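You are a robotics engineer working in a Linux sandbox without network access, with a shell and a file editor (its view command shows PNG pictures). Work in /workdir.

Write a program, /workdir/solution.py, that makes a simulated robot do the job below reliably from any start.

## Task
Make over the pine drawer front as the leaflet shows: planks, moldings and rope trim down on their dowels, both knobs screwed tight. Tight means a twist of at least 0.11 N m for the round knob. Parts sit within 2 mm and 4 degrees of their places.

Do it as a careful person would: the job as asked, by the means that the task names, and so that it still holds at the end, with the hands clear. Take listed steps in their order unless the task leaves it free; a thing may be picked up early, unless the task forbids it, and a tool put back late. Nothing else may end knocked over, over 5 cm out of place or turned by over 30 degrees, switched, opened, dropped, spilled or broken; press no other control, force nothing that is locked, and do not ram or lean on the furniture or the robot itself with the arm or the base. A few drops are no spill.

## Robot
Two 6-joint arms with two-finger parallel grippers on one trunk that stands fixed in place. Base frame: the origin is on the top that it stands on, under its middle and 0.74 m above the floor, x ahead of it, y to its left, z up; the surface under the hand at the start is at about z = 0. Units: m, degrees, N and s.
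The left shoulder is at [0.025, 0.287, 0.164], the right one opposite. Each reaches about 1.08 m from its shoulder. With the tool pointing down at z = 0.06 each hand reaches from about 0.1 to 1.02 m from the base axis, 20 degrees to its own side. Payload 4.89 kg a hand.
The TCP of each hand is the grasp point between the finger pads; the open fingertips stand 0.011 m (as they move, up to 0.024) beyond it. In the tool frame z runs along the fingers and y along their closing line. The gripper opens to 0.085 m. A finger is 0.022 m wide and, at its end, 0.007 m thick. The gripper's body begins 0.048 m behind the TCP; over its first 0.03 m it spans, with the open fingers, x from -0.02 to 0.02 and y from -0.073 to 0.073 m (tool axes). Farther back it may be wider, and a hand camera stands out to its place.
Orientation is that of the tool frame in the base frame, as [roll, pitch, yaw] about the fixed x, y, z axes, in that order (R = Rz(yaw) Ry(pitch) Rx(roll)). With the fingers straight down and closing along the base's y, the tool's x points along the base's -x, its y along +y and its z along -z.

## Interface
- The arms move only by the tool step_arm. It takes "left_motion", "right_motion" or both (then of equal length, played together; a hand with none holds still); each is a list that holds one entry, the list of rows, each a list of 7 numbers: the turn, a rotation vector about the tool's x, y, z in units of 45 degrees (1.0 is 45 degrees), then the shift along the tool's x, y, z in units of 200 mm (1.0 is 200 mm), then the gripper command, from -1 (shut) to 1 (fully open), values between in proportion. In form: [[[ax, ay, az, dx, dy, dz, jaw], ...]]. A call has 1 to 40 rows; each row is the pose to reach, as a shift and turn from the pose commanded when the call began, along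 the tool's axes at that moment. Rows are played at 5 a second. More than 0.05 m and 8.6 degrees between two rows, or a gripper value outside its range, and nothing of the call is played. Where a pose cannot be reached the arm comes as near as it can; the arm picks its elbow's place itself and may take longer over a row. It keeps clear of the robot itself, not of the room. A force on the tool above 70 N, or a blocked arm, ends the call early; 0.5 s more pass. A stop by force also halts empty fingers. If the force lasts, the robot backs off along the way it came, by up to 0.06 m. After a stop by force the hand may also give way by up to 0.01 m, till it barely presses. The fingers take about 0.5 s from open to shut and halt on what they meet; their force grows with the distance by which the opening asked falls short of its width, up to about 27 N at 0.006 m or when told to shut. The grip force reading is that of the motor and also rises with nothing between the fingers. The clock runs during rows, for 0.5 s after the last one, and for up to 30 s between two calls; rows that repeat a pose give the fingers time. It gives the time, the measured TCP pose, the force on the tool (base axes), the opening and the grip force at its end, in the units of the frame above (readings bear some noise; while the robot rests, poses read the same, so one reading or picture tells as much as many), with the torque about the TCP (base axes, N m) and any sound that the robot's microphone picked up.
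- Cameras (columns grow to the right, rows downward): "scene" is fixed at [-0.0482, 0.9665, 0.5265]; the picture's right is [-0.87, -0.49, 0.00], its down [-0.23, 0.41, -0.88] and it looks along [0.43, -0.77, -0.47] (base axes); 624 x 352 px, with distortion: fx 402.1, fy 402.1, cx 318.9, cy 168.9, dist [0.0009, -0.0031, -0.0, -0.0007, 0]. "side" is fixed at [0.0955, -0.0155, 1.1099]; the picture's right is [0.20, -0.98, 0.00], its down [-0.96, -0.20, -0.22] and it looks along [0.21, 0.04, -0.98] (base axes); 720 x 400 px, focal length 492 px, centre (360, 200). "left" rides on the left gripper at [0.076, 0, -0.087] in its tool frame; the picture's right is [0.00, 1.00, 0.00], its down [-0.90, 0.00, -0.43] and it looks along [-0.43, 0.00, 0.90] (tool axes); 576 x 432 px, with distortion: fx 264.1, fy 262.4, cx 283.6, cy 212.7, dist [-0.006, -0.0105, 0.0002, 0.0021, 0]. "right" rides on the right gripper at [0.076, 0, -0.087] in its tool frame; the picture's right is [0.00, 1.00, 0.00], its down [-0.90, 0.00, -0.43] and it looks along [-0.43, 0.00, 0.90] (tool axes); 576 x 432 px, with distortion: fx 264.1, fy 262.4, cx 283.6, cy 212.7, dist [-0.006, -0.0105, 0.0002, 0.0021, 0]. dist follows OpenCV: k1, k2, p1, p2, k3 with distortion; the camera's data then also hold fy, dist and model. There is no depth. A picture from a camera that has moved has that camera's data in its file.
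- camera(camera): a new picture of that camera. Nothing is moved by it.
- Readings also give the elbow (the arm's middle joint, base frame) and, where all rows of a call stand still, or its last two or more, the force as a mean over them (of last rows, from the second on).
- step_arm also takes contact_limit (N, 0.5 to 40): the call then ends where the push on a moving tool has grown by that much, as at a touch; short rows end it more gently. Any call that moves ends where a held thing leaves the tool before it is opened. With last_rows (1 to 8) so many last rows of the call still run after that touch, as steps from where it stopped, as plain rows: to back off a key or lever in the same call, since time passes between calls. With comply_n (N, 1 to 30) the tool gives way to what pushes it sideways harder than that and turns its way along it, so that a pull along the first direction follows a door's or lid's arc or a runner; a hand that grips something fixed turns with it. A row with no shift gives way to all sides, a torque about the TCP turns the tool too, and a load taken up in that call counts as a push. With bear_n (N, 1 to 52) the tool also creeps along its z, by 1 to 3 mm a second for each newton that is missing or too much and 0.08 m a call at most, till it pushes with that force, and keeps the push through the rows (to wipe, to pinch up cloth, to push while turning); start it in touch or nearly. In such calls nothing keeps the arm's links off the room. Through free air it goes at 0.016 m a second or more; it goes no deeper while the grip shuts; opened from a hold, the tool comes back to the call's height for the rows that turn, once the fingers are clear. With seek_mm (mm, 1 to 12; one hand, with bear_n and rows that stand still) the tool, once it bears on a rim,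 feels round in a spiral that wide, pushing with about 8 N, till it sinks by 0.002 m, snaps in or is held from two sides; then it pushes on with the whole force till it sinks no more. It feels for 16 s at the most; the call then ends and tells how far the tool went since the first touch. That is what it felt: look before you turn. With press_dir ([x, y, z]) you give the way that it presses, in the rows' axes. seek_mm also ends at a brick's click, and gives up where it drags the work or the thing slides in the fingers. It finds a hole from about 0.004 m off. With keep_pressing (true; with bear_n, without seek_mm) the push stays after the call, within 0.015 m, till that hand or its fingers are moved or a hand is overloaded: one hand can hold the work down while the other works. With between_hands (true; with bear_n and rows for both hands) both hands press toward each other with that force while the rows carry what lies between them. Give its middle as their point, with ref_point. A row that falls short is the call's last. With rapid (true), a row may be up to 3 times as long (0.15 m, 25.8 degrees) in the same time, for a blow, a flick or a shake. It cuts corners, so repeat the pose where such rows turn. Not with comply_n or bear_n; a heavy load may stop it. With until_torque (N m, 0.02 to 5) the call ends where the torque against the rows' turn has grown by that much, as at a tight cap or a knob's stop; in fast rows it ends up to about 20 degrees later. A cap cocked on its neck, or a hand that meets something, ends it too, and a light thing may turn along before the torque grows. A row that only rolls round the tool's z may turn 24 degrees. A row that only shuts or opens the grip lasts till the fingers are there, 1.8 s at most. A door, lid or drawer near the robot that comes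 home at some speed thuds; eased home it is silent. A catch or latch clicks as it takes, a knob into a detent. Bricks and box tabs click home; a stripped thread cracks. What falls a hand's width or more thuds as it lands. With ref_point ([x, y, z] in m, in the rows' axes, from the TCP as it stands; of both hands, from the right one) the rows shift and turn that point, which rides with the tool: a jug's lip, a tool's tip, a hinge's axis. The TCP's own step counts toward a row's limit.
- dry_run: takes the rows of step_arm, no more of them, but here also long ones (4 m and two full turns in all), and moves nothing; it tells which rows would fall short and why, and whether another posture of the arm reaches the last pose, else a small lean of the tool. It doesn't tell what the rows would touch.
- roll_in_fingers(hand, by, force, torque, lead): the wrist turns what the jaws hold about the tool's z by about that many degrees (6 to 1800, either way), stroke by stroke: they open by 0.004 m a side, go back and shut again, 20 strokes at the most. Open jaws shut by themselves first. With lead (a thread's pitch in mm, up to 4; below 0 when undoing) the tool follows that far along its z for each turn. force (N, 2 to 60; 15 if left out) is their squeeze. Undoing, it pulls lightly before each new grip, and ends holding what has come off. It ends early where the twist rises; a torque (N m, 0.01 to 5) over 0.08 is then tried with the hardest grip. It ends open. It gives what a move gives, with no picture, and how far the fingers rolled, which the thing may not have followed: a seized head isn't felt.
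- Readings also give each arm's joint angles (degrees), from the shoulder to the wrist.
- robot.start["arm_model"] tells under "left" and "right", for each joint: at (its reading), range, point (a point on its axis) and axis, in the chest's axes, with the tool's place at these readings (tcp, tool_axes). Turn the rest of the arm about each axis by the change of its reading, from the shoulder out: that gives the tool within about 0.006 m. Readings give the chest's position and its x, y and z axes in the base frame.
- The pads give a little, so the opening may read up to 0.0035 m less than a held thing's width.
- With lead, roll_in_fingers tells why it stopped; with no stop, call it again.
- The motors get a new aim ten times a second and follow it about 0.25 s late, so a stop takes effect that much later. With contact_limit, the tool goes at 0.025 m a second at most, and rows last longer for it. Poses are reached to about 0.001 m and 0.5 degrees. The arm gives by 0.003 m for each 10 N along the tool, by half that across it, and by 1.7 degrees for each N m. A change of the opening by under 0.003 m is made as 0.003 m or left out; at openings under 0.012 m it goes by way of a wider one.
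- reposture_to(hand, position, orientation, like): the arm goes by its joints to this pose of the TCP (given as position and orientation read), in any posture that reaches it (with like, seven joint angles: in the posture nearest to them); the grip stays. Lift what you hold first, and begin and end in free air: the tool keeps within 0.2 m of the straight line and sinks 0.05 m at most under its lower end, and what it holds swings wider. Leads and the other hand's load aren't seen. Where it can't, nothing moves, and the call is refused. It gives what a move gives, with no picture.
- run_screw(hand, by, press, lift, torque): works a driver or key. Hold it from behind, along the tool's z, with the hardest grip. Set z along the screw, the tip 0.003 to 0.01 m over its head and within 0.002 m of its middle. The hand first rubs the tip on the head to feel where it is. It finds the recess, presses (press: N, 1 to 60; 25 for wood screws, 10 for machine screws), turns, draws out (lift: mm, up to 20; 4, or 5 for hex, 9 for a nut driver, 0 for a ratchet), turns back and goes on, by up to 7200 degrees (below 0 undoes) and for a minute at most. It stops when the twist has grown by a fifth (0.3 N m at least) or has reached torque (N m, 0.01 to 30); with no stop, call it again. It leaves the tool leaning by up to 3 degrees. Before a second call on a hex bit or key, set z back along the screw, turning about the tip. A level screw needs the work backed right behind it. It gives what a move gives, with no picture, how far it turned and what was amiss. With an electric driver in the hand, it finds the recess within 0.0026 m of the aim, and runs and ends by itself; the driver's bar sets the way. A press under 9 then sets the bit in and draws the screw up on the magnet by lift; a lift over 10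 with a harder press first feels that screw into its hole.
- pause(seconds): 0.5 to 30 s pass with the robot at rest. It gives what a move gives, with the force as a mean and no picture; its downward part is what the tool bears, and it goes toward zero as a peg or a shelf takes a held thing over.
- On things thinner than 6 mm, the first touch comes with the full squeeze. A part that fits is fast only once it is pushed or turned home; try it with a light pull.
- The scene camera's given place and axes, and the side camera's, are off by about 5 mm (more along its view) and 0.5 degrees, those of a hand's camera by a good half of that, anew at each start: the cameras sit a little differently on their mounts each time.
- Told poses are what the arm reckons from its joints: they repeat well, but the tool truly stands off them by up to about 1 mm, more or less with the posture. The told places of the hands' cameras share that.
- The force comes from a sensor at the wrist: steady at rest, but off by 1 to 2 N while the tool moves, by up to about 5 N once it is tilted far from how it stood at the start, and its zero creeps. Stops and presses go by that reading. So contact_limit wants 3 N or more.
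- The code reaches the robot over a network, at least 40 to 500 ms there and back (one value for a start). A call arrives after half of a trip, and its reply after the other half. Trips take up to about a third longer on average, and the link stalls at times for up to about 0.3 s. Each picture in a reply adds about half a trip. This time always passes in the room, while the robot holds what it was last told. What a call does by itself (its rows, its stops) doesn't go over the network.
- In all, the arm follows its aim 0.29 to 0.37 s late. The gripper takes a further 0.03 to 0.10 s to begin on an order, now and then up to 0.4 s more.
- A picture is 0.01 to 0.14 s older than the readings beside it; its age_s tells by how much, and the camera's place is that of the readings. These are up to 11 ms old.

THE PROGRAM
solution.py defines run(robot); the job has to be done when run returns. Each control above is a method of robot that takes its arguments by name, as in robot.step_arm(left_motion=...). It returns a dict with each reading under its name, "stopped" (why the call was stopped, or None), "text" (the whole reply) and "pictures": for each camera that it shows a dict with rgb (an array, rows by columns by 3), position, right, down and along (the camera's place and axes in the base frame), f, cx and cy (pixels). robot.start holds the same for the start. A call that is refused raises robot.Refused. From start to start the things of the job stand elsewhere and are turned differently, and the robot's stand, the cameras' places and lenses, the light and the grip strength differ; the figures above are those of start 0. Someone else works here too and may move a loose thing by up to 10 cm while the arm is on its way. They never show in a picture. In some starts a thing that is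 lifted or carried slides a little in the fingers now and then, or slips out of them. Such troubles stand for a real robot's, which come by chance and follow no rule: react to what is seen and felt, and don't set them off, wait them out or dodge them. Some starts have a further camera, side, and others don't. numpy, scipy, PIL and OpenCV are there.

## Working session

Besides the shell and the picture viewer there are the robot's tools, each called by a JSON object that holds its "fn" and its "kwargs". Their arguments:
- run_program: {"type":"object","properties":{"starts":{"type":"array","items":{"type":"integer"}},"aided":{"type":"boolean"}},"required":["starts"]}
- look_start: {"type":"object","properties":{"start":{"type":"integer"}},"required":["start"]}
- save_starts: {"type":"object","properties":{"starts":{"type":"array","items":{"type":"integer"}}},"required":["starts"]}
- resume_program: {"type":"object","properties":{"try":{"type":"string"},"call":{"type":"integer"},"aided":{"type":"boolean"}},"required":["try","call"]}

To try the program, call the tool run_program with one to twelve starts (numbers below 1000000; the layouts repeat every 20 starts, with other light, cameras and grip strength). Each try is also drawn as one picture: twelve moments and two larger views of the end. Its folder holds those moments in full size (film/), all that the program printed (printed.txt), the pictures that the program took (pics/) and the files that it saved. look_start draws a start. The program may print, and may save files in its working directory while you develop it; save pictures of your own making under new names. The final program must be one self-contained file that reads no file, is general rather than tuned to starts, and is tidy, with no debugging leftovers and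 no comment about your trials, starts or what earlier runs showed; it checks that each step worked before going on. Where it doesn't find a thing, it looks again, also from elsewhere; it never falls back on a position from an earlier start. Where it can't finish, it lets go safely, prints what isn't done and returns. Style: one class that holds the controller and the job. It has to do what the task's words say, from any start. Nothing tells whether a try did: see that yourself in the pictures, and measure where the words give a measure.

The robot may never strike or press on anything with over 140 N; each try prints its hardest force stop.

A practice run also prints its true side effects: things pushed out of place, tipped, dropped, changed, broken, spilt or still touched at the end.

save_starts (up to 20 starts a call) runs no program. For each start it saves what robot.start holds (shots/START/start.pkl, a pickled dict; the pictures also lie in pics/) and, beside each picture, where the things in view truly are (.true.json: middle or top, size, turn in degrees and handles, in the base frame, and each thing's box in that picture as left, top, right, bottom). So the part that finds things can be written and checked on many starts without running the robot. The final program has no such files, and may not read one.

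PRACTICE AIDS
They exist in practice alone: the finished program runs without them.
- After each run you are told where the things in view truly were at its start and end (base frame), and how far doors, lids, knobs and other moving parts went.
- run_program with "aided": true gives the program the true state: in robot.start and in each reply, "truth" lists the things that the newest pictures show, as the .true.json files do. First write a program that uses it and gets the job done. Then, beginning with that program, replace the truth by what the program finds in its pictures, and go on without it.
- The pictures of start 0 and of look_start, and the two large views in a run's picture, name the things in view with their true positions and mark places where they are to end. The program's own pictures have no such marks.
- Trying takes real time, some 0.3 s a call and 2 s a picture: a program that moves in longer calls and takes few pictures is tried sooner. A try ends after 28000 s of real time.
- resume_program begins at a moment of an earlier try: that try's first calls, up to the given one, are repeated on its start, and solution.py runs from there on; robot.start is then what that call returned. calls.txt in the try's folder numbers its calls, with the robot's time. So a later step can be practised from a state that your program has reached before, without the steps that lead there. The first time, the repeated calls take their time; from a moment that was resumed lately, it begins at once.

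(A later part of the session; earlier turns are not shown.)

```bash
cd /workdir/dev; cat mk.sh; ./mk.sh final; wc -l ../solution.py; sed -n 1,520p ../solution.py
```

```text
#!/bin/bash
cd /workdir/dev
cat a_vision.py b_job.py > final.py
if [ "$1" = final ]; then cp final.py ../solution.py; else cat final.py c_log.py > ../solution.py; fi
python3 -c "import ast;ast.parse(open('../solution.py').read())" && awk 'length>120{print FILENAME": "FNR" long"}' final.py; wc -l final.py
1339 final.py
1339 ../solution.py
"""Makes over the pine drawer front: planks, moldings, rope trim and knobs.

The hands' cameras chart the work board and measure each part by its outline. A part is set over
its pins, lowered by touch and pressed home; a knob is stood on its stud and screwed to a torque.
Whenever a check fails, the part is laid aside, the board is charted anew and the step is repeated.

A pose is [x, y, z, roll, pitch, yaw] in metres and degrees. A thing has its origin in the middle
of its underside and x along its length. A hand with no roll, pitch or yaw points straight down,
with its camera toward the robot.
"""
import math
from types import SimpleNamespace

import cv2
import numpy as np
from scipy.optimize import differential_evolution
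from scipy.spatial.transform import Rotation

# ---------------------------------------------------------------- the kit

BOARD_TOP = 0.009
DOWEL = ((0.003, 0.0), (0.003, 0.0055), (0.0018, 0.008))   # (radius, height) of foot, shoulder and tip
STUD = ((0.003, 0.012), (0.003, 0.0192), (0.0023, 0.020))   # the part that stands above the planks
MOLDING = [(-0.011, 0), (-0.011, 0.014), (-0.009, 0.0162), (-0.006, 0.017), (0.006, 0.0157),
           (0.011, 0.0135), (0.011, 0)]
ROPE = [(-0.007, 0), (-0.007, 0.011), (-0.003, 0.0152), (0, 0.016), (0.003, 0.0152), (0.007, 0.011), (0.007, 0)]
TWIST = 0.0108   # distance between the rope's strands
KNOB_HEAD = [(0.0115, 0.0215), (0.018, 0.0235), (0.018, 0.0285), (0.013, 0.033), (0.004, 0.035)]
KNOB_FOOT = [(0.011, 0), (0.011, 0.002), (0.0075, 0.008)]
KNOB_NECK = [(0.0075, 0.008), (0.0085, 0.0215)]


def prism(length, profile, mitred=False):
    """Corners of a bar with this (y, z) profile; a mitred bar has its long edge on the -y side."""
    edge = min(y for y, _ in profile)
    return np.array([(side * (length / 2 - mitred * (y - edge)), y, z) for y, z in profile for side in (-1, 1)])


def block(length, width, height):
    return prism(length, [(side * width / 2, z) for side in (-1, 1) for z in (0, height)])


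def ring(radius, height, count=24):
    angle = np.linspace(0, 2 * np.pi, count, endpoint=False)
    return np.c_[radius * np.cos(angle), radius * np.sin(angle), np.full(count, height)]


def turned(profile):
    return np.vstack([ring(radius, height) for radius, height in profile])


def kind_of(bodies, tint, span=0.0, grip=0.0, entry=0.0, mitred=False):
    """A kind of thing, made of convex bodies.

    Its holes lie at +-span. grip is how far above its underside the fingertips take it; entry is how
    high above its seat it may stop, still held, as a finger meets the neighbouring part.
    """
    length, width, height = np.ptp(np.vstack(bodies), axis=0)
    return SimpleNamespace(bodies=bodies, length=length, width=width, height=height, tint=tint, span=span,
                           grip=grip, entry=entry, mitred=mitred)


FRONT = kind_of([block(0.3396, 0.1656, 0.0177)], 'pine')
KINDS = {
    'dark plank': kind_of([block(0.295, 0.0343, 0.012)], 'plank', 0.115, 0.004, 0.0035),
    'drilled plank': kind_of([block(0.295, 0.0343, 0.012)], 'plank', 0.085, 0.005, 0.010),
    'long molding': kind_of([prism(0.339, MOLDING, True)], 'grey', 0.100, 0.009, 0.0056, True),
    'short molding': kind_of([prism(0.149, MOLDING, True)], 'grey', 0.035, 0.009, 0.0056, True),
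    'rope trim': kind_of([prism(0.340, ROPE)], 'grey', 0.060, 0.004, 0.0155),
    'knob': kind_of([turned(KNOB_HEAD), turned(KNOB_NECK), turned(KNOB_FOOT)], 'grey', grip=0.020),
}
FACE = 0.018   # height of the drawer front's face


def place_of(name, x, y, yaw, outward, pin=DOWEL, z=FACE):
    """A place on the drawer front, with the way away from its neighbours and the shape of its pins."""
    return SimpleNamespace(name=name, kind=KINDS[name], pose=np.array([x, y, z, 0, 0, yaw]),
                           outward=np.array([*outward, 0]), pin=pin)


PLACES = [   # in the leaflet's order
    place_of('dark plank', 0, 0.0433, 0, (0, 1)),
    place_of('dark plank', 0, -0.0273, 0, (0, -1)),
    place_of('drilled plank', 0, 0.008, 0, (0, 1), STUD),
    place_of('long molding', 0, 0.072, 180, (0, 1)),
    place_of('long molding', 0, -0.056, 0, (0, -1)),
    place_of('short molding', -0.159, 0.008, -90, (-1, 0)),
    place_of('short molding', 0.159, 0.008, 90, (1, 0)),
    place_of('rope trim', 0, -0.0756, 0, (0, -1)),
    place_of('knob', -0.085, 0.008, 0, (0, 0), STUD, z=FACE + 0.012),
    place_of('knob', 0.085, 0.008, 0, (0, 0), STUD, z=FACE + 0.012),
]

# Kinds that look alike on the chart, with their footprint; the first of two bears a mark.
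FAMILIES = [
    (('drilled plank', 'dark plank'), 0.295, 0.034),
    (('rope trim', 'long molding'), 0.325, 0.018),
    (('short molding',), 0.127, 0.022),
    (('knob',), 0.028, 0.028),
]

# Colours, as (log red - log blue, log green - the mean of both); glare draws them toward grey.
TINTS = {
    'board': [(-0.08, 0.14), (0.05, 0.135)],
    'table': [(0.46, 0.07), (0.3, 0.065)],
    'pine': [(0.95, 0.055), (0.75, 0.01)],
    'plank': [(0.04, -0.04), (0.25, -0.075), (0.5, -0.1), (0.85, -0.06)],
    'grey': [(0.0, 0.008), (0.0, 0.04)],
}


# ---------------------------------------------------------------- geometry

def matrix(pose):
    frame = np.eye(4)
    frame[:3, :3] = Rotation.from_euler('xyz', pose[3:], degrees=True).as_matrix()
    frame[:3, 3] = pose[:3]
    return frame


def pose_of(frame):
    return np.r_[frame[:3, 3], Rotation.from_matrix(frame[:3, :3]).as_euler('xyz', degrees=True)]


def compose(pose, local):
    return pose_of(matrix(pose) @ matrix(local))


def relative(pose, other):
    """The other pose as seen from the first."""
    return pose_of(np.linalg.inv(matrix(pose)) @ matrix(other))


def carry(frame, points):
    return np.asarray(points, float) @ frame[:3, :3].T + frame[:3, 3]


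def wrap(angle, period=360.0):
    return (angle + period / 2) % period - period / 2


def shifted(pose, x=0.0, y=0.0, z=0.0, roll=0.0, pitch=0.0, yaw=0.0):
    """The pose moved along its level axes, and turned."""
    cos, sin = math.cos(math.radians(pose[5])), math.sin(math.radians(pose[5]))
    return np.add(pose, [x * cos - y * sin, x * sin + y * cos, z, roll, pitch, yaw])


def backed(pose, distance):
    """The pose moved along its own z."""
    return np.r_[carry(matrix(pose), [0, 0, distance]), pose[3:]]


def at_height(pose, z):
    return np.r_[pose[:2], z, pose[3:]]


def level(pose):
    return np.r_[pose[:3], 0, 0, pose[5]]


def end_for_end(pose):
    """The pose turned half way round its own z."""
    return np.r_[pose[:3], -pose[3], -pose[4], pose[5] + 180]


def middle_of(kind, pose):
    return backed(pose, kind.height / 2)


def bodies_at(kind, pose):
    frame = matrix(pose)
    return [carry(frame, body) for body in kind.bodies]


def gap(pose, length, width, points):
    """Distance, seen from above, from a rectangle to points; negative inside it."""
    cos, sin = math.cos(math.radians(pose[5])), math.sin(math.radians(pose[5]))
    local = (np.asarray(points)[..., :2] - pose[:2]) @ np.array([[cos, -sin], [sin, cos]])
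    beyond = np.abs(local) - [length / 2, width / 2]
    return np.linalg.norm(np.maximum(beyond, 0), axis=-1) + np.minimum(beyond.max(-1), 0)


def pins_of(place):
    """Feet and shapes of a place's pins, in the drawer front's frame."""
    return [(shifted(place.pose, x)[:3], place.pin) for x in (-place.kind.span, place.kind.span)]


def fingertip(opening):
    """How far the fingertips stand beyond the TCP; the fingers swing on an arc."""
    return math.sqrt(0.05715 ** 2 - (opening / 2 - 0.0062) ** 2) - 0.03305


def gripper_blocks(opening):
    """Convex pieces, in the tool frame, that hide what lies behind them from the hand's camera."""
    tip, half = fingertip(opening), opening / 2
    pieces = [[(x, y, z) for x in (-0.019, 0.019) for y in (-0.04, 0.04) for z in (-0.075, -0.05)]]
    for side in (-1, 1):
        pad = [(half, tip), (half + 0.013, tip), (half + 0.018, tip - 0.04), (half, tip - 0.04)]
        links = [(half + 0.004, tip - 0.036), (half + 0.034, tip - 0.038), (0.072, -0.075), (0.01, -0.075)]
        pieces.append([(x, side * y, z) for x in (-0.012, 0.012) for y, z in pad])
        pieces.append([(x, side * y, z) for x in (-0.016, 0.016) for y, z in links])
    return [np.array(piece) for piece in pieces]


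# ---------------------------------------------------------------- pictures

def camera_frame(picture):
    frame = np.eye(4)
    frame[:3, :3] = Rotation.from_matrix(np.c_[picture['right'], picture['down'], picture['along']]).as_matrix()
    frame[:3, 3] = picture['position']
    return frame


def balanced(rgb):
    """The picture with its colour cast taken out, going by the green work board."""
    image = rgb.astype(np.float32)
    red, green, blue = np.log(cv2.blur(image, (5, 5))[::3, ::3] + 2).transpose(2, 0, 1)
    board = (green - (red + blue) / 2 > 0.085) & (green - red > 0.06) & (green > math.log(30))
    if board.sum() > 300:
        image *= np.exp([np.median((green - red)[board]) - 0.18, 0, np.median((green - blue)[board]) - 0.11],
                        dtype=np.float32)
    return image


def make_view(picture, hand, tool, mount, opening):
    """A picture of a hand's camera, placed by the hand's pose and the camera's mount."""
    view = SimpleNamespace(image=balanced(picture['rgb']), hand=hand, tool=tool, camera=tool @ mount,
                           fx=picture['f'], fy=picture.get('fy', picture['f']), cx=picture['cx'], cy=picture['cy'],
                           dist=np.asarray(picture.get('dist', np.zeros(5)), float))
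    view.gripper = cover(view, [carry(tool, piece) for piece in gripper_blocks(opening)], 4)
    return view


def project(view, points):
    """Pixels of points in the base frame."""
    local = (np.asarray(points, float) - view.camera[:3, 3]) @ view.camera[:3, :3]
    depth = np.maximum(local[..., 2], 0.004)
    x, y = local[..., 0] / depth, local[..., 1] / depth
    k1, k2, p1, p2, k3 = view.dist
    r = np.minimum(x * x + y * y, 2.5)
    gain = 1 + r * (k1 + r * (k2 + r * k3))
    near = r < 2.5
    return np.stack([view.fx * (x * gain + near * (2 * p1 * x * y + p2 * (r + 2 * x * x))) + view.cx,
                     view.fy * (y * gain + near * (2 * p2 * x * y + p1 * (r + 2 * y * y))) + view.cy], -1)


def on_plane(view, pixel, height):
    """The point at this height that a pixel shows."""
    lens = np.array([[view.fx, 0, view.cx], [0, view.fy, view.cy], [0, 0, 1]])
    ray = view.camera[:3, :3] @ np.r_[cv2.undistortPoints(np.array([[pixel]], float), lens, view.dist)[0, 0], 1]
    return view.camera[:3, 3] + ray * (height - view.camera[2, 3]) / ray[2]


def sample(image, pixels, method=cv2.INTER_LINEAR):
    pixels = np.asarray(pixels, np.float32)
    return cv2.remap(image, pixels[..., 0], pixels[..., 1], method, borderMode=cv2.BORDER_REPLICATE)


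def greenness(image):
    """Positive on the work board, about zero on grey and negative on wood."""
    return image[..., 1] - 0.7 * image[..., 0] - 0.3 * image[..., 2]


def cover(view, pieces, margin=0):
    """Mask of the pixels that these convex pieces cover."""
    mask = np.zeros(view.image.shape[:2], np.uint8)
    for piece in pieces:
        hull = cv2.convexHull(np.clip(project(view, piece), -8000, 8000).round().astype(np.int32))
        cv2.fillConvexPoly(mask, hull, 1)
    if margin:
        mask = cv2.dilate(mask, cv2.getStructuringElement(cv2.MORPH_ELLIPSE, (2 * margin + 1,) * 2))
    return mask.view(bool)


def in_sight(hidden, pixels, border=3):
    height, width = hidden.shape
    col, row = np.moveaxis(np.round(pixels).astype(int), -1, 0)
    inside = (col >= border) & (col < width - border) & (row >= border) & (row < height - border)
    return inside & ~hidden[np.clip(row, 0, height - 1), np.clip(col, 0, width - 1)]


# ---------------------------------------------------------------- measuring a pose

def outline(view, corners, frame):
    """Points on the outline of a convex body (its own frame), their pixels, outward normals and runs."""
    pixels = project(view, carry(frame, corners))
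    first = cv2.convexHull(pixels.astype(np.float32), returnPoints=False)[:, 0]
    runs = corners[np.roll(first, -1)] - corners[first]
    lengths = np.minimum(np.linalg.norm(pixels[np.roll(first, -1)] - pixels[first], axis=1), 1500)
    lengths[np.linalg.norm(runs, axis=1) < 0.05] *= 2   # short sides are few, so they are sampled densely
    marks = np.interp(np.arange(1.5, lengths.sum(), 3), np.r_[0, np.cumsum(lengths)], np.arange(len(first) + 1))
    side = np.minimum(marks.astype(int), len(first) - 1)
    points = corners[first[side]] + (marks - side)[:, None] * runs[side]
    runs = runs[side] / (np.linalg.norm(runs[side], axis=1, keepdims=True) + 1e-12)
    at = project(view, carry(frame, points))
    along = project(view, carry(frame, points + 1e-4 * runs)) - at
    along /= np.linalg.norm(along, axis=1, keepdims=True) + 1e-12
    return points, at, np.c_[along[:, 1], -along[:, 0]], runs


def find_edges(view, at, normals, reach):
    """Along each normal: the offset of the best edge (pixels), its strength, and whether the board lies beyond."""
    steps = np.arange(-reach - 3, reach + 3.01, 0.5)
    tangents = np.c_[-normals[:, 1], normals[:, 0]]
    lines = at[:, None] + steps[None, :, None] * normals[:, None]
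    colours = np.mean([sample(view.image, lines + s * tangents[:, None]) for s in (-1.5, -0.5, 0.5, 1.5)], 0)
    colours = cv2.GaussianBlur(colours, (5, 1), 1.0)
    on_board = (greenness(colours) / (colours[..., 1] + 5))[:, steps > 0].max(1) > 0.085
    change = colours[:, 6:-2] - colours[:, 2:-6]
    brightness = colours[:, 4:-4, 1] + 25
    any_edge = np.sqrt(greenness(change) ** 2 + (0.3 * change.mean(2)) ** 2
                       + (0.3 * (change[..., 0] - change[..., 2])) ** 2)
    slope = np.where(on_board[:, None], greenness(change), any_edge)
    steps = steps[4:-4]
    best = np.argmax(slope * np.exp(-0.5 * (steps / (1.2 * reach)) ** 2), 1)
    inner = np.clip(best, 1, len(steps) - 2)
    rows = np.arange(len(at))
    before, peak, after = slope[rows, inner - 1], slope[rows, inner], slope[rows, inner + 1]
    fine = np.clip(0.5 * (after - before) / np.maximum(2 * peak - before - after, 1e-6), -1, 1)
    return steps[inner] + 0.5 * fine, np.where(best == inner, peak / brightness[rows, inner], 0), on_board


def find_pin(view, frame, shape, reach):
    """Pixel of the tip of a dowel or stud expected at this frame, and how well it matches (0 to 1)."""
    circles = [project(view, carry(frame, ring(radius, height))) for radius, height in shape]
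    low, high = np.floor(np.vstack(circles).min(0)) - 3, np.ceil(np.vstack(circles).max(0)) + 3
    width, height = (high - low + 1).astype(int)
    zoom = 5
    labels = np.zeros((height * zoom, width * zoom), np.uint8)
    for label, points in enumerate((np.vstack(circles[:2]), np.vstack(circles[1:]), circles[2]), 1):
        hull = cv2.convexHull(np.round(((points - low + 0.5) * zoom - 0.5) * 16).astype(np.int32))
        cv2.fillConvexPoly(labels, hull, label, cv2.LINE_8, 4)
    ys, xs = np.mgrid[:height * zoom, :width * zoom].astype(np.float32) / zoom
    shades = [(labels == label) * ramp for label in range(4)
              for ramp in (np.float32(1), xs - width / 2, ys - height / 2)[:1 if label == 3 else 3]]
    shades = [cv2.resize(cv2.GaussianBlur(shade, (0, 0), 0.6 * zoom), (width, height), interpolation=cv2.INTER_AREA)
              for shade in shades]
    near = cv2.dilate(cv2.resize(labels, (width, height), interpolation=cv2.INTER_NEAREST),
                      cv2.getStructuringElement(cv2.MORPH_ELLIPSE, (5, 5))) > 0
    pixels = np.argwhere(near)[:, ::-1] + low
    with_pin = np.linalg.qr(np.array([shade[near] for shade in shades], float).T)[0]
    without = np.linalg.qr(np.c_[np.ones(len(pixels)), pixels - pixels.mean(0)])[0]
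    shift = np.zeros(2)
    for span, step in ((reach, 1.0), (0.75, 0.25), (0.2, 0.1)):
        grid = np.arange(-span, span + 1e-6, step)
        shifts = np.stack(np.meshgrid(grid, grid), -1).reshape(-1, 2) + shift
        seen = sample(view.image, pixels[None] + shifts[:, None], cv2.INTER_CUBIC).astype(float).transpose(0, 2, 1)
        total = (seen ** 2).sum((1, 2))
        left_over = [total - ((seen @ basis) ** 2).sum((1, 2)) for basis in (with_pin, without)]
        match = 1 - left_over[0] / (left_over[1] + 1)
        shift = shifts[np.argmax(match)]
    return project(view, carry(frame, [0, 0, shape[2][1]])) + shift, match.max()


def observe(view, frame, bodies, pins, hiders, reach):
    """Measures the outline of convex bodies, and the pins that ride on the same frame.

    Each row holds a point of the frame, the pixel where it was seen, the direction in which that
    pixel counts, a weight (0: not found) and what it is: a side (0), an end (-1, 1) or a pin (2).
    With pins, the bodies are the drawer front's, and only upper edges against the board count.
    """
    hidden = view.gripper | cover(view, hiders, 3)
    rows = [np.zeros((0, 9))]
    for index, corners in enumerate(bodies):
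        points, at, normals, runs = outline(view, corners, frame)
        keep = in_sight(hidden, at)
        if keep.any() and len(bodies) > 1:
            others = [carry(frame, body) for other, body in enumerate(bodies) if other != index]
            keep &= in_sight(cover(view, others, 1), at + 2 * normals)
        if pins:
            keep &= points[:, 2] > corners[:, 2].min() + 0.7 * np.ptp(corners[:, 2])
        if keep.any():
            offset, strength, on_board = find_edges(view, at[keep], normals[keep], reach)
            weight = np.where(strength > 0.018, np.minimum(strength / 0.05, 1), 0)
            end = np.sign(points[keep, 0]) * (np.abs(runs[keep, 0]) < 0.9)
            found = np.c_[points[keep], at[keep] + offset[:, None] * normals[keep], normals[keep], weight, end]
            rows.append(found[on_board] if pins else found)
    for foot, shape in pins if reach <= 4 else ():
        pin = frame @ matrix(np.r_[foot, 0, 0, 0])
        around = project(view, carry(pin, np.vstack([ring(0.004, height, 6) for _, height in shape])))
        taller = [carry(frame, body) for body in bodies if body[:, 2].max() > FACE + shape[0][1] + 0.002]
        if in_sight(hidden, around, 4).all() and in_sight(cover(view, taller), around).all():
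            pixel, match = find_pin(view, pin, shape, reach)
            rows += [np.r_[foot + [0, 0, shape[2][1]], pixel, way, 12 * (match > 0.75), 2][None] for way in np.eye(2)]
    return np.vstack(rows)


def misses(view, frame, rows):
    return ((project(view, carry(frame, rows[:, :3])) - rows[:, 3:5]) * rows[:, 5:7]).sum(1)


def robust_solve(residuals, start, spread, weights, scales):
    """Least squares that sheds outliers; spread is how far each value may stray from zero (0: fixed)."""
    values = np.array(start, float)
    free = np.flatnonzero(spread)
    unit = np.asarray(spread, float)[free]
    for scale in scales:
        error = residuals(values)
        slopes = np.array([(residuals(values + np.eye(len(values))[k] * u * 1e-3) - error) / 1e-3
                           for k, u in zip(free, unit)]).T
        weight = weights / (1 + (error / scale) ** 2) ** 2
        normal = slopes.T @ (slopes * weight[:, None]) + np.eye(len(free))
        values[free] -= unit * np.linalg.solve(normal, slopes.T @ (error * weight) + values[free] / unit)
    doubt = np.zeros(len(values))
    doubt[free] = unit * np.sqrt(np.diag(np.linalg.inv(normal)))
    return values, doubt


def fit_pose(views, guess, bodies, spread, reaches=(12, 6, 3, 2), pins=(), hiders=()):
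    """Refines a pose so that the thing's outline and pins fall where the pictures show them.

    Gives the pose, its change from the guess and its doubt (both along the guess's level axes), the
    share of the outline that fits, that share at the worse end, and how many pins fit.
    """
    change, spread = np.zeros(7), np.r_[spread, 0.7]   # the last value is how many pixels thinner it looks
    for reach in reaches:
        frame = matrix(shifted(guess, *change[:6]))
        seen = [(view, observe(view, frame, bodies, pins, hiders, reach)) for view in views]
        weights, labels = np.vstack([rows for _, rows in seen])[:, 7:].T
        if np.count_nonzero(weights) < 10:
            return SimpleNamespace(pose=np.array(guess), change=np.zeros(6), doubt=spread[:6], share=0.0, ends=0.0,
                                   pins=0, seen=seen)

        def residuals(values):
            trial = matrix(shifted(guess, *values[:6]))
            return np.concatenate([misses(view, trial, rows) for view, rows in seen]) - values[6] * (labels != 2)
        change, doubt = robust_solve(residuals, change, spread, weights, [2 * reach, reach, reach / 2, reach / 2])
    close = (np.abs(residuals(change)) < 1.8) & (weights > 0)

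    def share(among):
        return close[among].sum() / max(among.sum(), 1)
    return SimpleNamespace(pose=shifted(guess, *change[:6]), change=change[:6], doubt=doubt[:6], bias=change[6],
                           share=share(labels != 2), ends=min(share(labels == -1), share(labels == 1)),
                           pins=int(close[labels == 2].reshape(-1, 2).all(1).sum()), seen=seen)


ALL_PINS = [pin for place in PLACES if place.kind.span for pin in pins_of(place)]


def fit_bare_front(view, guess):
    """Pose of the bare drawer front in one picture, whichever way round it lies."""
    fits = [fit_pose([view], shifted(guess, yaw=turn), FRONT.bodies, (0.01, 0.01, 0.006, 0.5, 0.5, 3),
                     (16, 8, 4, 2), ALL_PINS) for turn in (0, 180)]
    return max(fits, key=lambda fit: fit.pins)


def fit_mount(fits, told):
    """How a hand's camera sits on its mount, from several views of the bare drawer front.

    Gives the mount, the drawer front's pose, and the share of what was seen that fits in the worst view.
    """
    seen = [fit.seen[0] for fit in fits]
    front = np.r_[fits[0].pose[:2], BOARD_TOP, 0, 0, fits[0].pose[5]]

    def residuals(values):
        for view, _ in seen:
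            view.camera = view.tool @ told @ matrix(values[:6])
        return [misses(view, matrix(shifted(front, *values[6:])), rows) for view, rows in seen]
    spread = [0.003, 0.003, 0.006, 0.3, 0.3, 0.3, 0.02, 0.02, 0.001, 0.1, 0.1, 5]
    weights = 0.05 * np.concatenate([rows[:, 7] for _, rows in seen])
    values, _ = robust_solve(lambda trial: np.concatenate(residuals(trial)), np.zeros(12), spread, weights,
                             [30, 15, 8, 4, 2, 1.5, 1.5, 1.5])
    worst = min(np.sum(np.abs(error) < 1.2) / max(len(error), 1) for error in residuals(values))
    return told @ matrix(values[:6]), shifted(front, *values[6:8], yaw=values[11]), worst


# ---------------------------------------------------------------- the chart of the work board

CELL = 0.002
CLEARLY = 0.55   # a footprint with this score is more than a chance likeness
GRID = np.stack(np.meshgrid(np.arange(0.04, 0.72, CELL), np.arange(-0.60, 0.72, CELL), indexing='ij'), -1)


def tints_in(view, known=(), trust=0.0):
    """How likely each pixel shows each tint; at most trust where a known (tint, body) accounts for it."""
    red, green, blue = np.moveaxis(np.log(cv2.GaussianBlur(view.image, (0, 0), 0.8) + 3), -1, 0)
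    misfit = np.dstack([np.min([((red - blue - warm) / 0.13) ** 2 + ((green - (red + blue) / 2 - lush) / 0.022) ** 2
                                for warm, lush in samples], 0) for samples in TINTS.values()])
    odds = np.exp((misfit.min(2, keepdims=True) - misfit) / 2)
    odds /= odds.sum(2, keepdims=True)
    for index, tint in enumerate(TINTS):
        explained = cover(view, [body for its_tint, body in known if its_tint == tint], 2)
        odds[explained, index] = np.minimum(odds[explained, index], trust)
    return odds


def blend(views, images, points, normal=(0, 0, 1)):
    """What the views' images show on a sheet of points, mostly from those that face it squarely; 0 if none does."""
    total, weights = 0, 0
    for view, image in zip(views, images):
        pixels = project(view, points)
        rays = view.camera[:3, 3] - points
        weight = in_sight(view.gripper, pixels) * np.maximum(rays @ normal / np.linalg.norm(rays, axis=-1), 0) ** 40
        total, weights = total + weight[..., None] * sample(image, pixels), weights + weight
    return total / np.maximum(weights, 1e-20)[..., None]


def chart(views, height, known=()):
    """For each tint, how likely each cell of the grid shows it at this height."""
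    points = np.dstack([GRID, np.full(GRID.shape[:2], height)])
    layers = blend(views, [tints_in(view, known, 0.25) for view in views], points).astype(np.float32)
    return dict(zip(TINTS, np.moveaxis(layers, -1, 0)))


def find_board(views):
    """The work board's rectangle, with a mask of the big things round it (leaflet, walls), or None."""
    tints = chart(views, BOARD_TOP)
    green = cv2.morphologyEx((tints['board'] > 0.7).astype(np.uint8), cv2.MORPH_OPEN, np.ones((7, 7)))
    if green.sum() < 5000:
        return None
    (x, y), (length, width), yaw = cv2.minAreaRect(GRID[green > 0].astype(np.float32))
    pose = np.array([x, y, BOARD_TOP, 0, 0, yaw])
    beyond = gap(pose, length, width, GRID)
    other = ((tints['table'] + tints['pine'] < 0.5) & (beyond > 0.008)).astype(np.uint8)
    _, labels, stats, _ = cv2.connectedComponentsWithStats(cv2.morphologyEx(other, cv2.MORPH_OPEN, np.ones((3, 3))))
    big = (stats[:, cv2.CC_STAT_AREA] * CELL ** 2 > 0.016)[labels] & (labels > 0)
    return SimpleNamespace(pose=pose, length=length, width=width,
                           foreign=cv2.dilate(big.astype(np.uint8), np.ones((5, 5))).astype(bool) | (beyond > 0.16))
```

```bash
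cd /workdir/dev; sed -n 520,960p ../solution.py
```

```text
def find_footprints(layers, length, width, count):
    """Up to count level rectangles (score, pose) with much of a layer under them and little round them.

    layers holds a layer for each height that the rectangles may lie at.
    """
    half = int((math.hypot(length, width) / 2 + 0.02) / CELL)
    offsets = np.stack(np.mgrid[-half:half + 1, -half:half + 1], -1) * CELL
    scores, heights, yaws = np.zeros((3, *GRID.shape[:2]))
    for yaw in np.arange(0, 180 if length > width else 1, 0.5 / length):
        pose = np.array([0, 0, 0, 0, 0, yaw])
        distance = gap(pose, length, width, offsets)
        band = (distance > 0.004) & (distance < 0.012)
        ends = band & (gap(pose, 1.0, width, offsets) < 0)
        kernel = np.float32((distance < 0) / np.sum(distance < 0) - 0.5 * band / band.sum() - 0.25 * ends / ends.sum())
        for height, layer in layers.items():
            score = cv2.filter2D(np.float32(layer), -1, kernel, borderType=cv2.BORDER_CONSTANT)
            yaws[score > scores], heights[score > scores] = yaw, height
            scores = np.maximum(scores, score)
    found = []
    while len(found) < count and scores.max() > 0.15:
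        cell = np.unravel_index(np.argmax(scores), scores.shape)
        pose = np.r_[GRID[cell], heights[cell], 0, 0, yaws[cell]]
        found.append((scores[cell], pose))
        scores[(gap(pose, 1.9 * length, 1.7 * width, GRID) < 0) & (np.abs(wrap(yaws - pose[5], 180)) < 20)] = 0
    return found


def free_spots(bare, board, kind, near):
    """Level poses for a thing of this kind, the best first: with bare board round it, and close to near."""
    clearance = CELL * cv2.distanceTransform(np.uint8(bare), cv2.DIST_L2, 5)
    clearance[gap(board.pose, board.length, board.width, GRID) > 0] = -1
    shape = np.ones((round(0.95 * kind.length / CELL), round((kind.width + 0.03) / CELL)), np.uint8)
    room = [np.minimum(cv2.erode(clearance, each), 0.012) + 0.05 * cv2.blur(np.float32(bare), each.shape[::-1])
            for each in (shape, shape.T)]
    scores = room - 0.015 * np.linalg.norm(GRID - near[:2], axis=2)
    for turn, row, col in zip(*np.unravel_index(np.argsort(-scores, None), scores.shape)):
        yield np.array([*GRID[row, col], BOARD_TOP, 0, 0, 90 * turn])


# ---------------------------------------------------------------- telling what a part is and how it lies

def ripple_on(views, pose, kind):
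    """Small light and dark spots along the middle of a bar's top, and how far along it each column lies."""
    along, across = np.arange(-0.145, 0.145, 0.001), np.arange(-0.004, 0.0041, 0.001)
    sheet = np.dstack([*np.meshgrid(along, across), np.full((len(across), len(along)), kind.height - 0.0005)])
    frame = matrix(pose)
    shade = blend(views, [view.image for view in views], carry(frame, sheet), frame[:3, 2]).sum(2)
    seen = cv2.erode(np.uint8(shade > 0), np.ones((9, 27)))
    shade = np.log(shade + 10)
    return seen * (cv2.GaussianBlur(shade, (0, 0), 1.0) - cv2.blur(shade, (25, 1))), along


def holes_on(views, pose, kind):
    """How clearly a bar's top shows holes where this kind has them (1: just so)."""
    ripple, along = ripple_on(views, pose, kind)
    return np.mean([np.abs(ripple[:, np.abs(along - x) < 0.007]).max() for x in (-kind.span, kind.span)]) / 0.3


def twist_on(views, pose, kind):
    """How clearly a bar's top shows the rope's twist (1: just so)."""
    ripple, along = ripple_on(views, pose, kind)
    waves = np.hypot(*[cv2.blur(ripple * wave(2 * np.pi * along / TWIST), (43, 1)) for wave in (np.cos, np.sin)])
    return np.median(waves, 1).max() / 0.012


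def name_of(views, pose, names):
    """Which kind of its family an upright bar is."""
    mark = twist_on if names[0] == 'rope trim' else holes_on
    return names[0] if len(names) == 1 or mark(views, pose, KINDS[names[0]]) > 1 else names[1]


def rolled(pose, kind, angle):
    """The pose of a bar rolled about its middle; half a turn keeps a mitred bar's long edge where it is."""
    turn = [0, 180, 0] if angle == 180 else [angle, 0, 0]
    return backed(compose(middle_of(kind, pose), [0, 0, 0, *turn]), -kind.height / 2)


def by_holes(views, pose, kind):
    """The pose, or the one with the same outline, that has its underside where holes show, or else down."""
    def likelihood(each):
        holes = holes_on(views, rolled(each, kind, 180), kind) * (kind is not KINDS['drilled plank'])
        return holes + 1.2 * matrix(each)[2, 2]
    return max(pose, rolled(pose, kind, 180), key=likelihood)


def search_pose(views, guess, kind, known, ground):
    """The pose near the guess, turned any way, whose silhouettes hold the most of the kind's tint.

    Gives by how many pixels that outweighs the rest (0 if not by far), and the pose. Pixels too dark to have a
    tint don't count.
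    """
    layers = []
    for view in views:
        brightness = cv2.blur(view.image.sum(2), (3, 3))
        lit = np.clip(brightness / np.median(brightness[~view.gripper]) / 0.2 - 0.8, 0, 1)
        layers.append((tints_in(view, known, 0.45)[..., list(TINTS).index(kind.tint)] - 0.47) * lit * ~view.gripper)

    def pose_at(values):
        pose = backed(shifted(guess, *values), -kind.height / 2)
        return shifted(pose, z=ground + values[2] - np.vstack(bodies_at(kind, pose))[:, 2].min())

    def within(values):
        bodies = bodies_at(kind, pose_at(values))
        return np.concatenate([layer[cover(view, bodies)] for view, layer in zip(views, layers)])
    roll, pitch, yaw = (180, 18, 8) if kind.span else (1, 180, 90)
    bounds = [(-0.01 - kind.length / 5, 0.01 + kind.length / 5), (-0.02, 0.02), (-0.001, 0.05),
              (-roll, roll), (-pitch, pitch), (-yaw, yaw)]
    best = min((differential_evolution(lambda values: -within(values).sum(), bounds, popsize=7, maxiter=70, tol=0.002,
                                       seed=seed, polish=False) for seed in range(2)), key=lambda result: result.fun)
    pixels = within(best.x)
    return -best.fun * (-pixels[pixels < -0.03].sum() < 0.6 * pixels[pixels > 0].sum()), pose_at(best.x)


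def fit_askew(views, guess, kind):
    """Refines a bar's pose by its edges, which tell its roll better than its silhouettes do."""
    middle, bodies = middle_of(kind, guess), [body - [0, 0, kind.height / 2] for body in kind.bodies]
    fits = [fit_pose(views, np.r_[middle[:3], roll, middle[4:]], bodies, (0.004, 0.004, 0.004, 10, 2, 2),
                     (8, 5, 3, 2, 2)) for roll in (middle[3], 90 * round(middle[3] / 90))]
    fit = max(fits, key=lambda each: each.share + each.ends)
    return backed(fit.pose, -kind.height / 2) if fit.share > 0.7 and fit.ends > 0.6 else guess


def fit_flat(views, guess, kind):
    """The pose of a part that stands upright on the board near the guess, or None."""
    spread = (0.02, 0.02, 0, 0, 0, 5 * bool(kind.span))
    fits = [fit_pose(views, np.r_[guess[:2], BOARD_TOP, 0, 0, guess[5] + turn], kind.bodies, spread, (14, 8, 4, 2, 2))
            for turn in (0, 180)[:1 + kind.mitred]]
    fit = max(fits, key=lambda each: each.share + each.ends)
    return fit.pose if fit.share > 0.7 and fit.ends > 0.4 else None


def identify(views, guess, names, known, ground):
    """The part of this family near the guess: its name, kind and pose, and whether it lies flat on the board.

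    A bar also gets the pose that it has otherwise, if it proves to be a quarter turn off.
    """
    name = name_of(views, guess, names)
    pose = flat = fit_flat(views, guess, KINDS[name]) if guess[2] == ground else None
    if pose is None:
        tried = [name] if KINDS[name].tint == 'plank' else names
        score, pose, name = max(((*search_pose(views, guess, KINDS[each], known, ground), each) for each in tried),
                                key=lambda found: found[0])
        if score < 300:
            return None
        if KINDS[name].span:
            pose = fit_askew(views, pose, KINDS[name])
        if KINDS[name].tint == 'plank':
            name = name_of(views, by_holes(views, pose, KINDS['drilled plank']), names)
        could_be_upright = name == 'rope trim' or abs(matrix(pose)[2, 2]) > 0.9   # a rope is alike on all sides
        if could_be_upright and ground and middle_of(KINDS[name], pose)[2] < ground + KINDS[name].height / 2 + 0.008:
            flat = fit_flat(views, middle_of(KINDS[name], pose), KINDS[name])
        pose = pose if flat is None else flat
    kind = KINDS[name]
    if kind.span:
        pose = by_holes(views, pose, kind)
    lies_flat = flat is not None and matrix(pose)[2, 2] > 0.9
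    return SimpleNamespace(name=name, kind=kind, pose=pose, flat=lies_flat,
                           otherwise=by_holes(views, rolled(pose, kind, 90), kind) if kind.span else pose)


# ---------------------------------------------------------------- the arms

DOWN = np.diag([-1.0, 1.0, -1.0, 1.0])   # from a hand's pose to its tool frame
SIDES = {'left': 1, 'right': -1}
BASES = {'left': (0.06, 0.42), 'right': (0.06, -0.42)}
PARKED = {'left': (0.50, 0.30, 0.56, 0, 0, 0), 'right': (0.50, -0.32, 0.55, 0, 0, 0)}
OPEN = 0.085
CAMERA = 0.076   # how far a hand's camera stands behind its TCP
CLEAR = 0.11     # a TCP this high passes over all that is on the board
CARRY = 0.062    # height of a carried part's underside

SURVEYS = [   # (x, y on the hand's own side, z) of the pictures that chart the board
    [(0.46, 0.36, 0.25), (0.46, 0.10, 0.25), (0.30, 0.10, 0.25), (0.30, 0.36, 0.25)],
    [(0.52, 0.37, 0.31), (0.52, 0.18, 0.31), (0.40, 0.03, 0.28), (0.28, 0.18, 0.28), (0.31, 0.37, 0.28)],
]
SIGHTINGS = [   # (x, y, z, pitch, yaw) over the drawer front, to calibrate a camera
    (0.05, 0, 0.165, 25, 0), (0.02, -0.1, 0.095, 0, 0), (0, -0.07, 0.095, 0, 90),
    (0, 0.07, 0.095, 0, -90), (0.02, 0.1, 0.095, 0, 0),
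]
AROUND = [(-1, -1), (-1, 0.1), (-1, 1), (1, 1), (1, -0.1), (1, -1)]   # views of a part, along and across it
LEAFLET = 0.175  # farther than this beyond the board's middle, the leaflet slopes up
WALL = 0.62      # how far to the right of the board's middle the wall stands
LEAN = 48        # how far a hand may lean at the board
PROBES = [(0, 0), (0.0017, 0), (-0.0017, 0), (0, 0.0013), (0, -0.0013), (0.0034, 0), (-0.0034, 0)]
TIGHT = 0.18     # N m, with a margin over the 0.11 that is asked for
ATTEMPTS = 12


def heading(hand, pose):
    """The yaw at which the wrist is in the middle of its range, with the hand at this place."""
    reach = np.subtract(pose[:2], BASES[hand])
    return math.degrees(math.atan2(reach[1], reach[0]) + SIDES[hand] * math.asin(0.133 / max(np.hypot(*reach), 0.14)))


def facing(hand, pose, either_way=False):
    """The pose, or also its like turned end for end, with the yaw at which the wrist is turned least."""
    middle = heading(hand, pose)
    if either_way and abs(wrap(pose[5] - middle)) > 90:
        pose = end_for_end(pose)
    return np.r_[pose[:5], middle + wrap(pose[5] - middle)]


def rightmost(hand, pose):
    """The least y that a forearm's axis reaches, with the hand pointing down at this place."""
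    reach, rise = math.sqrt(math.dist(pose[:2], BASES[hand]) ** 2 - 0.133 ** 2) - 0.1, pose[2] + 0.078
    span = math.hypot(reach, rise)
    elbow = 0.425 * math.sin(math.atan2(reach, rise) - math.acos(min((0.0269 + span ** 2) / (0.85 * span), 1)))
    return BASES[hand][1] + min(each * math.sin(math.radians(heading(hand, pose))) for each in (elbow, reach))


class Makeover:
    """Controls the hands, one at a time, and does the job. A check that fails raises RuntimeError."""

    def __init__(self, robot):
        self.robot, self.reading = robot, robot.start
        self.told = {hand: np.linalg.inv(self.tool(hand)) @ camera_frame(robot.start['pictures'][hand])
                     for hand in SIDES}
        self.mounts = {}      # calibrated camera mounts
        self.hand = 'right'   # the hand at work
        self.aim, self.openings = self.where(), dict.fromkeys(SIDES, OPEN)
        self.board = self.front = self.bare = None
        self.middle = np.array([0.4, 0.08])   # of the board; till it is seen, where the wall would be nearest
        self.loose = None     # charted parts; None while the chart is out of date
        self.load = None      # the part in the hand
        self.doubted = np.zeros(2)
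        self.surveys = 0
        self.missed = self.lost = self.relaid = 0   # grips, searches and layings flat that came in a row
        self.seated = []

    # ------------------------------------------------------------ moving

    def tool(self, hand):
        return matrix(np.r_[self.reading[hand + '_position'], self.reading[hand + '_orientation']])

    def where(self):
        return facing(self.hand, pose_of(self.tool(self.hand) @ DOWN))

    def gape(self):
        return self.reading[self.hand + '_opening']

    def can_go(self, pose, hand=None):
        """Whether a hand reaches this place clear of the arms' bases, and with its forearm clear of the wall."""
        hand = hand or self.hand
        return (min(math.dist(pose[:2], base) for base in BASES.values()) > max(0.258 - 0.33 * pose[2], 0.2)
                and math.dist(pose[:2], BASES[hand]) < 0.92 - 0.3 * pose[2]
                and min(rightmost(hand, pose), pose[1] - 0.06) > self.middle[1] - WALL + 0.056)

    def eased(self, pose):
        """The pose, moved toward the far side of the board's middle till the hand can go there."""
        way = np.linspace(pose, np.r_[self.middle + [0.1, 0], pose[2:]], 60)
        return next(filter(self.can_go, way), way[-1])

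    def move(self, *stops, opening=None, step=0.035, rest=1, **guard):
        """Goes through these poses and rests for some rows. With a contact_limit, tells whether it touched."""
        if opening is not None:
            self.openings[self.hand] = opening
        path = [self.aim]
        for stop in stops:
            change = np.subtract(stop, path[-1])
            count = math.ceil(max(np.linalg.norm(change[:3]) / step, np.linalg.norm(change[3:]) / 7) - 0.01)
            path += list(np.linspace(path[-1], stop, count + 1)[1:])
        path = path[1:] + [path[-1]] * max(rest, len(path) == 1)
        for first in range(0, len(path), 22):
            back = np.linalg.inv(matrix(self.aim) @ DOWN)
            frames = [back @ matrix(pose) @ DOWN for pose in path[first:first + 22]]
            rows = [np.r_[Rotation.from_matrix(frame[:3, :3]).as_rotvec(degrees=True) / 45, frame[:3, 3] / 0.2,
                          2 * self.openings[self.hand] / OPEN - 1].tolist() for frame in frames]
            self.reading = self.robot.step_arm(**{self.hand + '_motion': [rows]}, **guard)
            self.aim = path[first + len(rows) - 1]
            if self.reading['stopped']:
                self.aim = self.where()
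                if guard and 'as much as was asked' in self.reading['stopped']:
                    return True
                raise RuntimeError(self.reading['stopped'])
        error = self.where() - self.aim
        if np.linalg.norm(error[:3]) > 0.006 or np.abs(error[3:]).max() > 3:
            self.aim = self.where()
        elif stops and not guard:
            self.aim = self.aim + 0.3 * error   # learns the arm's steady offset
        return False

    def settle(self, pose):
        """Goes to a pose exactly; a small hop frees the joints from sticking."""
        self.move(pose)
        for _ in range(4):
            error = self.where() - pose
            if np.linalg.norm(error[:3]) > 0.006 or np.abs(error[3:]).max() > 3:
                raise RuntimeError('the hand did not get to its goal')
            if np.abs(error[:2]).max() < 0.0003 and np.abs(error[3:]).max() < 0.16:
                return
            self.aim = self.aim + 0.5 * error
            self.move(shifted(pose, z=0.003), pose)

    def touch(self, *stops, force=4.5, step=0.002):
        """Goes slowly through these poses till it meets something, and gives the TCP's height."""
        self.move(*stops, step=step, rest=0, contact_limit=force)
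        return self.where()[2]

    def travel(self, pose, **options):
        """Goes to a pose over the top of things."""
        self.move(*[at_height(each, max(each[2], CLEAR)) for each in (self.aim, pose)], pose, **options)

    def change_hands(self):
        self.hand = 'left' if self.hand == 'right' else 'right'
        self.aim = self.where()

    def use(self, hand):
        if hand != self.hand:
            self.travel(PARKED[self.hand])
            self.change_hands()

    def bring(self, pose):
        """Carries the load to a pose, turning it over the middle of the board, away from the leaflet."""
        offset, middle = self.load.held[0], self.middle[0]
        start, end = [shifted(at_height(each, max(self.aim[2], pose[2])), offset) for each in (self.aim, pose)]
        turning = np.linspace(np.r_[middle, start[1:]], np.r_[middle, end[1:]], 2 + int(abs(offset) / 0.03))
        self.move(*[self.eased(shifted(each, -offset)) for each in (start, *turning, end)], pose, rest=2)

    # ------------------------------------------------------------ looking

    def look(self, pose=None):
        """A view from where the hand is, or from as near this pose as the arm and the leaning leaflet allow."""
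        if pose is not None:
            height = max(pose[2], 0.085 + 1.55 * (pose[0] - self.middle[0] - LEAFLET))
            self.travel(self.eased(at_height(pose, height)), opening=OPEN, rest=2)
        picture = self.robot.camera(camera=self.hand)['pictures'][self.hand]
        return make_view(picture, self.hand, self.tool(self.hand), self.mounts.get(self.hand, self.told[self.hand]),
                         self.gape())

    def seated_at(self, place):
        return compose(self.front, place.pose)

    def known(self):
        """Tints and bodies of the parts that are in their places."""
        return [(place.kind.tint, body) for place in self.seated
                for body in bodies_at(place.kind, self.seated_at(place))]

    def off_board(self, point):
        return gap(self.board.pose, self.board.length, self.board.width, point)

    def off_front(self, point):
        return gap(self.front, FRONT.length, FRONT.width, point)

    def room_at(self, pose):
        """How much of the board round this spot is bare."""
        return self.bare[np.linalg.norm(GRID - pose[:2], axis=2) < 0.014].sum()

    def survey(self):
        """Charts the board with both hands, and finds the drawer front and the loose parts."""
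        views = []
        for hand in sorted(SIDES, key=lambda each: each != self.hand):
            self.use(hand)
            views += [self.look([x, 0.03 + SIDES[hand] * y, z, 0, 0, 0]) for x, y, z in SURVEYS[self.surveys % 2]]
        self.surveys += 1
        self.board = find_board(views) or self.board
        if self.board is None:
            raise RuntimeError('the work board is not seen')
        self.middle = self.board.pose[:2]
        tints = chart(views, BOARD_TOP + FACE + 0.006 * bool(self.seated))
        solid = tints['pine'] + bool(self.seated) * (tints['plank'] + tints['grey'])
        fronts = find_footprints({BOARD_TOP: solid * ~self.board.foreign}, FRONT.length, FRONT.width, 1)
        if not fronts:
            raise RuntimeError('the drawer front is not seen')
        guess = fronts[0][1]
        if self.front is None:
            self.calibrate(guess)
            for view in views:
                view.camera = view.tool @ self.mounts[view.hand]
        else:
            self.front = np.r_[guess[:5], self.front[5] + wrap(guess[5] - self.front[5], 180)]
            self.measure_front(views, 0.01, (10, 6, 3, 2))
        self.take_stock(views)

    def calibrate(self, guess):
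        """Finds which way round the bare drawer front lies and, by it, how the cameras sit on the hands."""
        across = np.r_[guess[:2], 0, 0, 0, wrap(guess[5] + 90, 180)]
        for hand in sorted(SIDES.keys() - self.mounts.keys(), key=lambda each: each != self.hand):
            self.use(hand)
            fits = [fit_bare_front(self.look(shifted(across, x, y, z, 0, pitch, yaw)), guess)
                    for x, y, z, pitch, yaw in SIGHTINGS]
            mount, guess, share = fit_mount(fits, self.told[hand])
            if share < 0.7:
                raise RuntimeError('the pictures of the drawer front do not agree')
            self.mounts[hand] = mount
        fit = fit_bare_front(self.look(shifted(across, 0.02, 0, 0.15)), guess)
        if fit.pins < 3:
            raise RuntimeError("the drawer front's dowels are not seen")
        self.front = level(at_height(fit.pose, BOARD_TOP))

    def measure_front(self, views, spread=0.003, reaches=(8, 4, 2), hiders=()):
        """Brings the drawer front's pose up to date, by its outline and its free pins."""
        bodies = FRONT.bodies + [body for place in self.seated for body in bodies_at(place.kind, place.pose)]
        fit = fit_pose(views, self.front, bodies, (spread, spread, 0, 0, 0, 300 * spread), reaches, ALL_PINS, hiders)
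        if fit.share < 0.5 or fit.doubt[:2].max() > 0.001:
            raise RuntimeError('the drawer front is not where it was')
        self.front = fit.pose

    def take_stock(self, views):
        """Lists what may be loose parts, also on top of the drawer front, and charts the bare board."""
        charts = {z: chart(views, z + 0.011, self.known()) for z in BOARD_TOP + np.array([0, FACE, FACE + 0.015])}
        unexplained = 1.0 * ~self.board.foreign
        self.loose = []
        for names, length, width in FAMILIES:
            kind = KINDS[names[-1]]
            count = sum(place.name in names for place in PLACES[len(self.seated):])
            layers = {z: tints[kind.tint] * unexplained * (1 if z == BOARD_TOP else self.off_front(GRID) < 0.1)
                      for z, tints in charts.items()}
            spare = (1 + self.lost) * bool(count)
            for rank, (score, pose) in enumerate(find_footprints(layers, length, width, count + spare)):
                if self.off_front(pose) > 0:
                    pose[2] = BOARD_TOP
                self.loose.append(SimpleNamespace(names=names, name=name_of(views, pose, names), pose=pose,
                                                  score=score))
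                if score > CLEARLY and rank < count and self.lost % 3 < 2:   # small parts in a row may look like one
                    unexplained[gap(pose, kind.length, kind.width, GRID) < 0.002] = 0
        ground = cv2.blur(charts[BOARD_TOP]['board'] + charts[BOARD_TOP]['table'], (3, 3))
        self.bare = (ground > 0.5) & (self.off_front(GRID) > 0)

    def inspect(self, charted):
        """Measures a charted part from above and from both sides; gives None if it isn't there."""
        over = facing(self.hand, at_height(charted.pose, CLEAR), either_way=True)
        reach = max(KINDS[charted.name].length / 2 - 0.03, 0.05)
        views = [self.look(shifted(over, CAMERA + x * reach, y * 0.11)) for x, y in AROUND]
        ground = BOARD_TOP if self.off_board(charted.pose) < -0.012 else 0.0
        return identify(views, charted.pose, charted.names, self.known(), ground)

    def find(self, name):
        """Measures charted parts, the likeliest first, till one is of this kind or has to be laid flat."""
        def promise(charted):
            in_the_way = self.off_front(charted.pose) < 0.01 and charted.score > CLEARLY
            return charted.score + 0.5 * (charted.name == name) + in_the_way
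        for charted in sorted((each for each in self.loose if name in each.names), key=promise, reverse=True):
            handy = all(self.can_go(at_height(charted.pose, z), 'right') for z in (0.035, CLEAR))
            self.use('right' if handy and charted.pose[1] < self.middle[1] + 0.12 else 'left')
            part = self.inspect(charted)
            if part and (part.name == name or not part.flat):
                self.loose, self.lost = [other for other in self.loose if other is not charted], 0
                return part
        self.lost += 1
        raise RuntimeError(f'no {name} is found')
```

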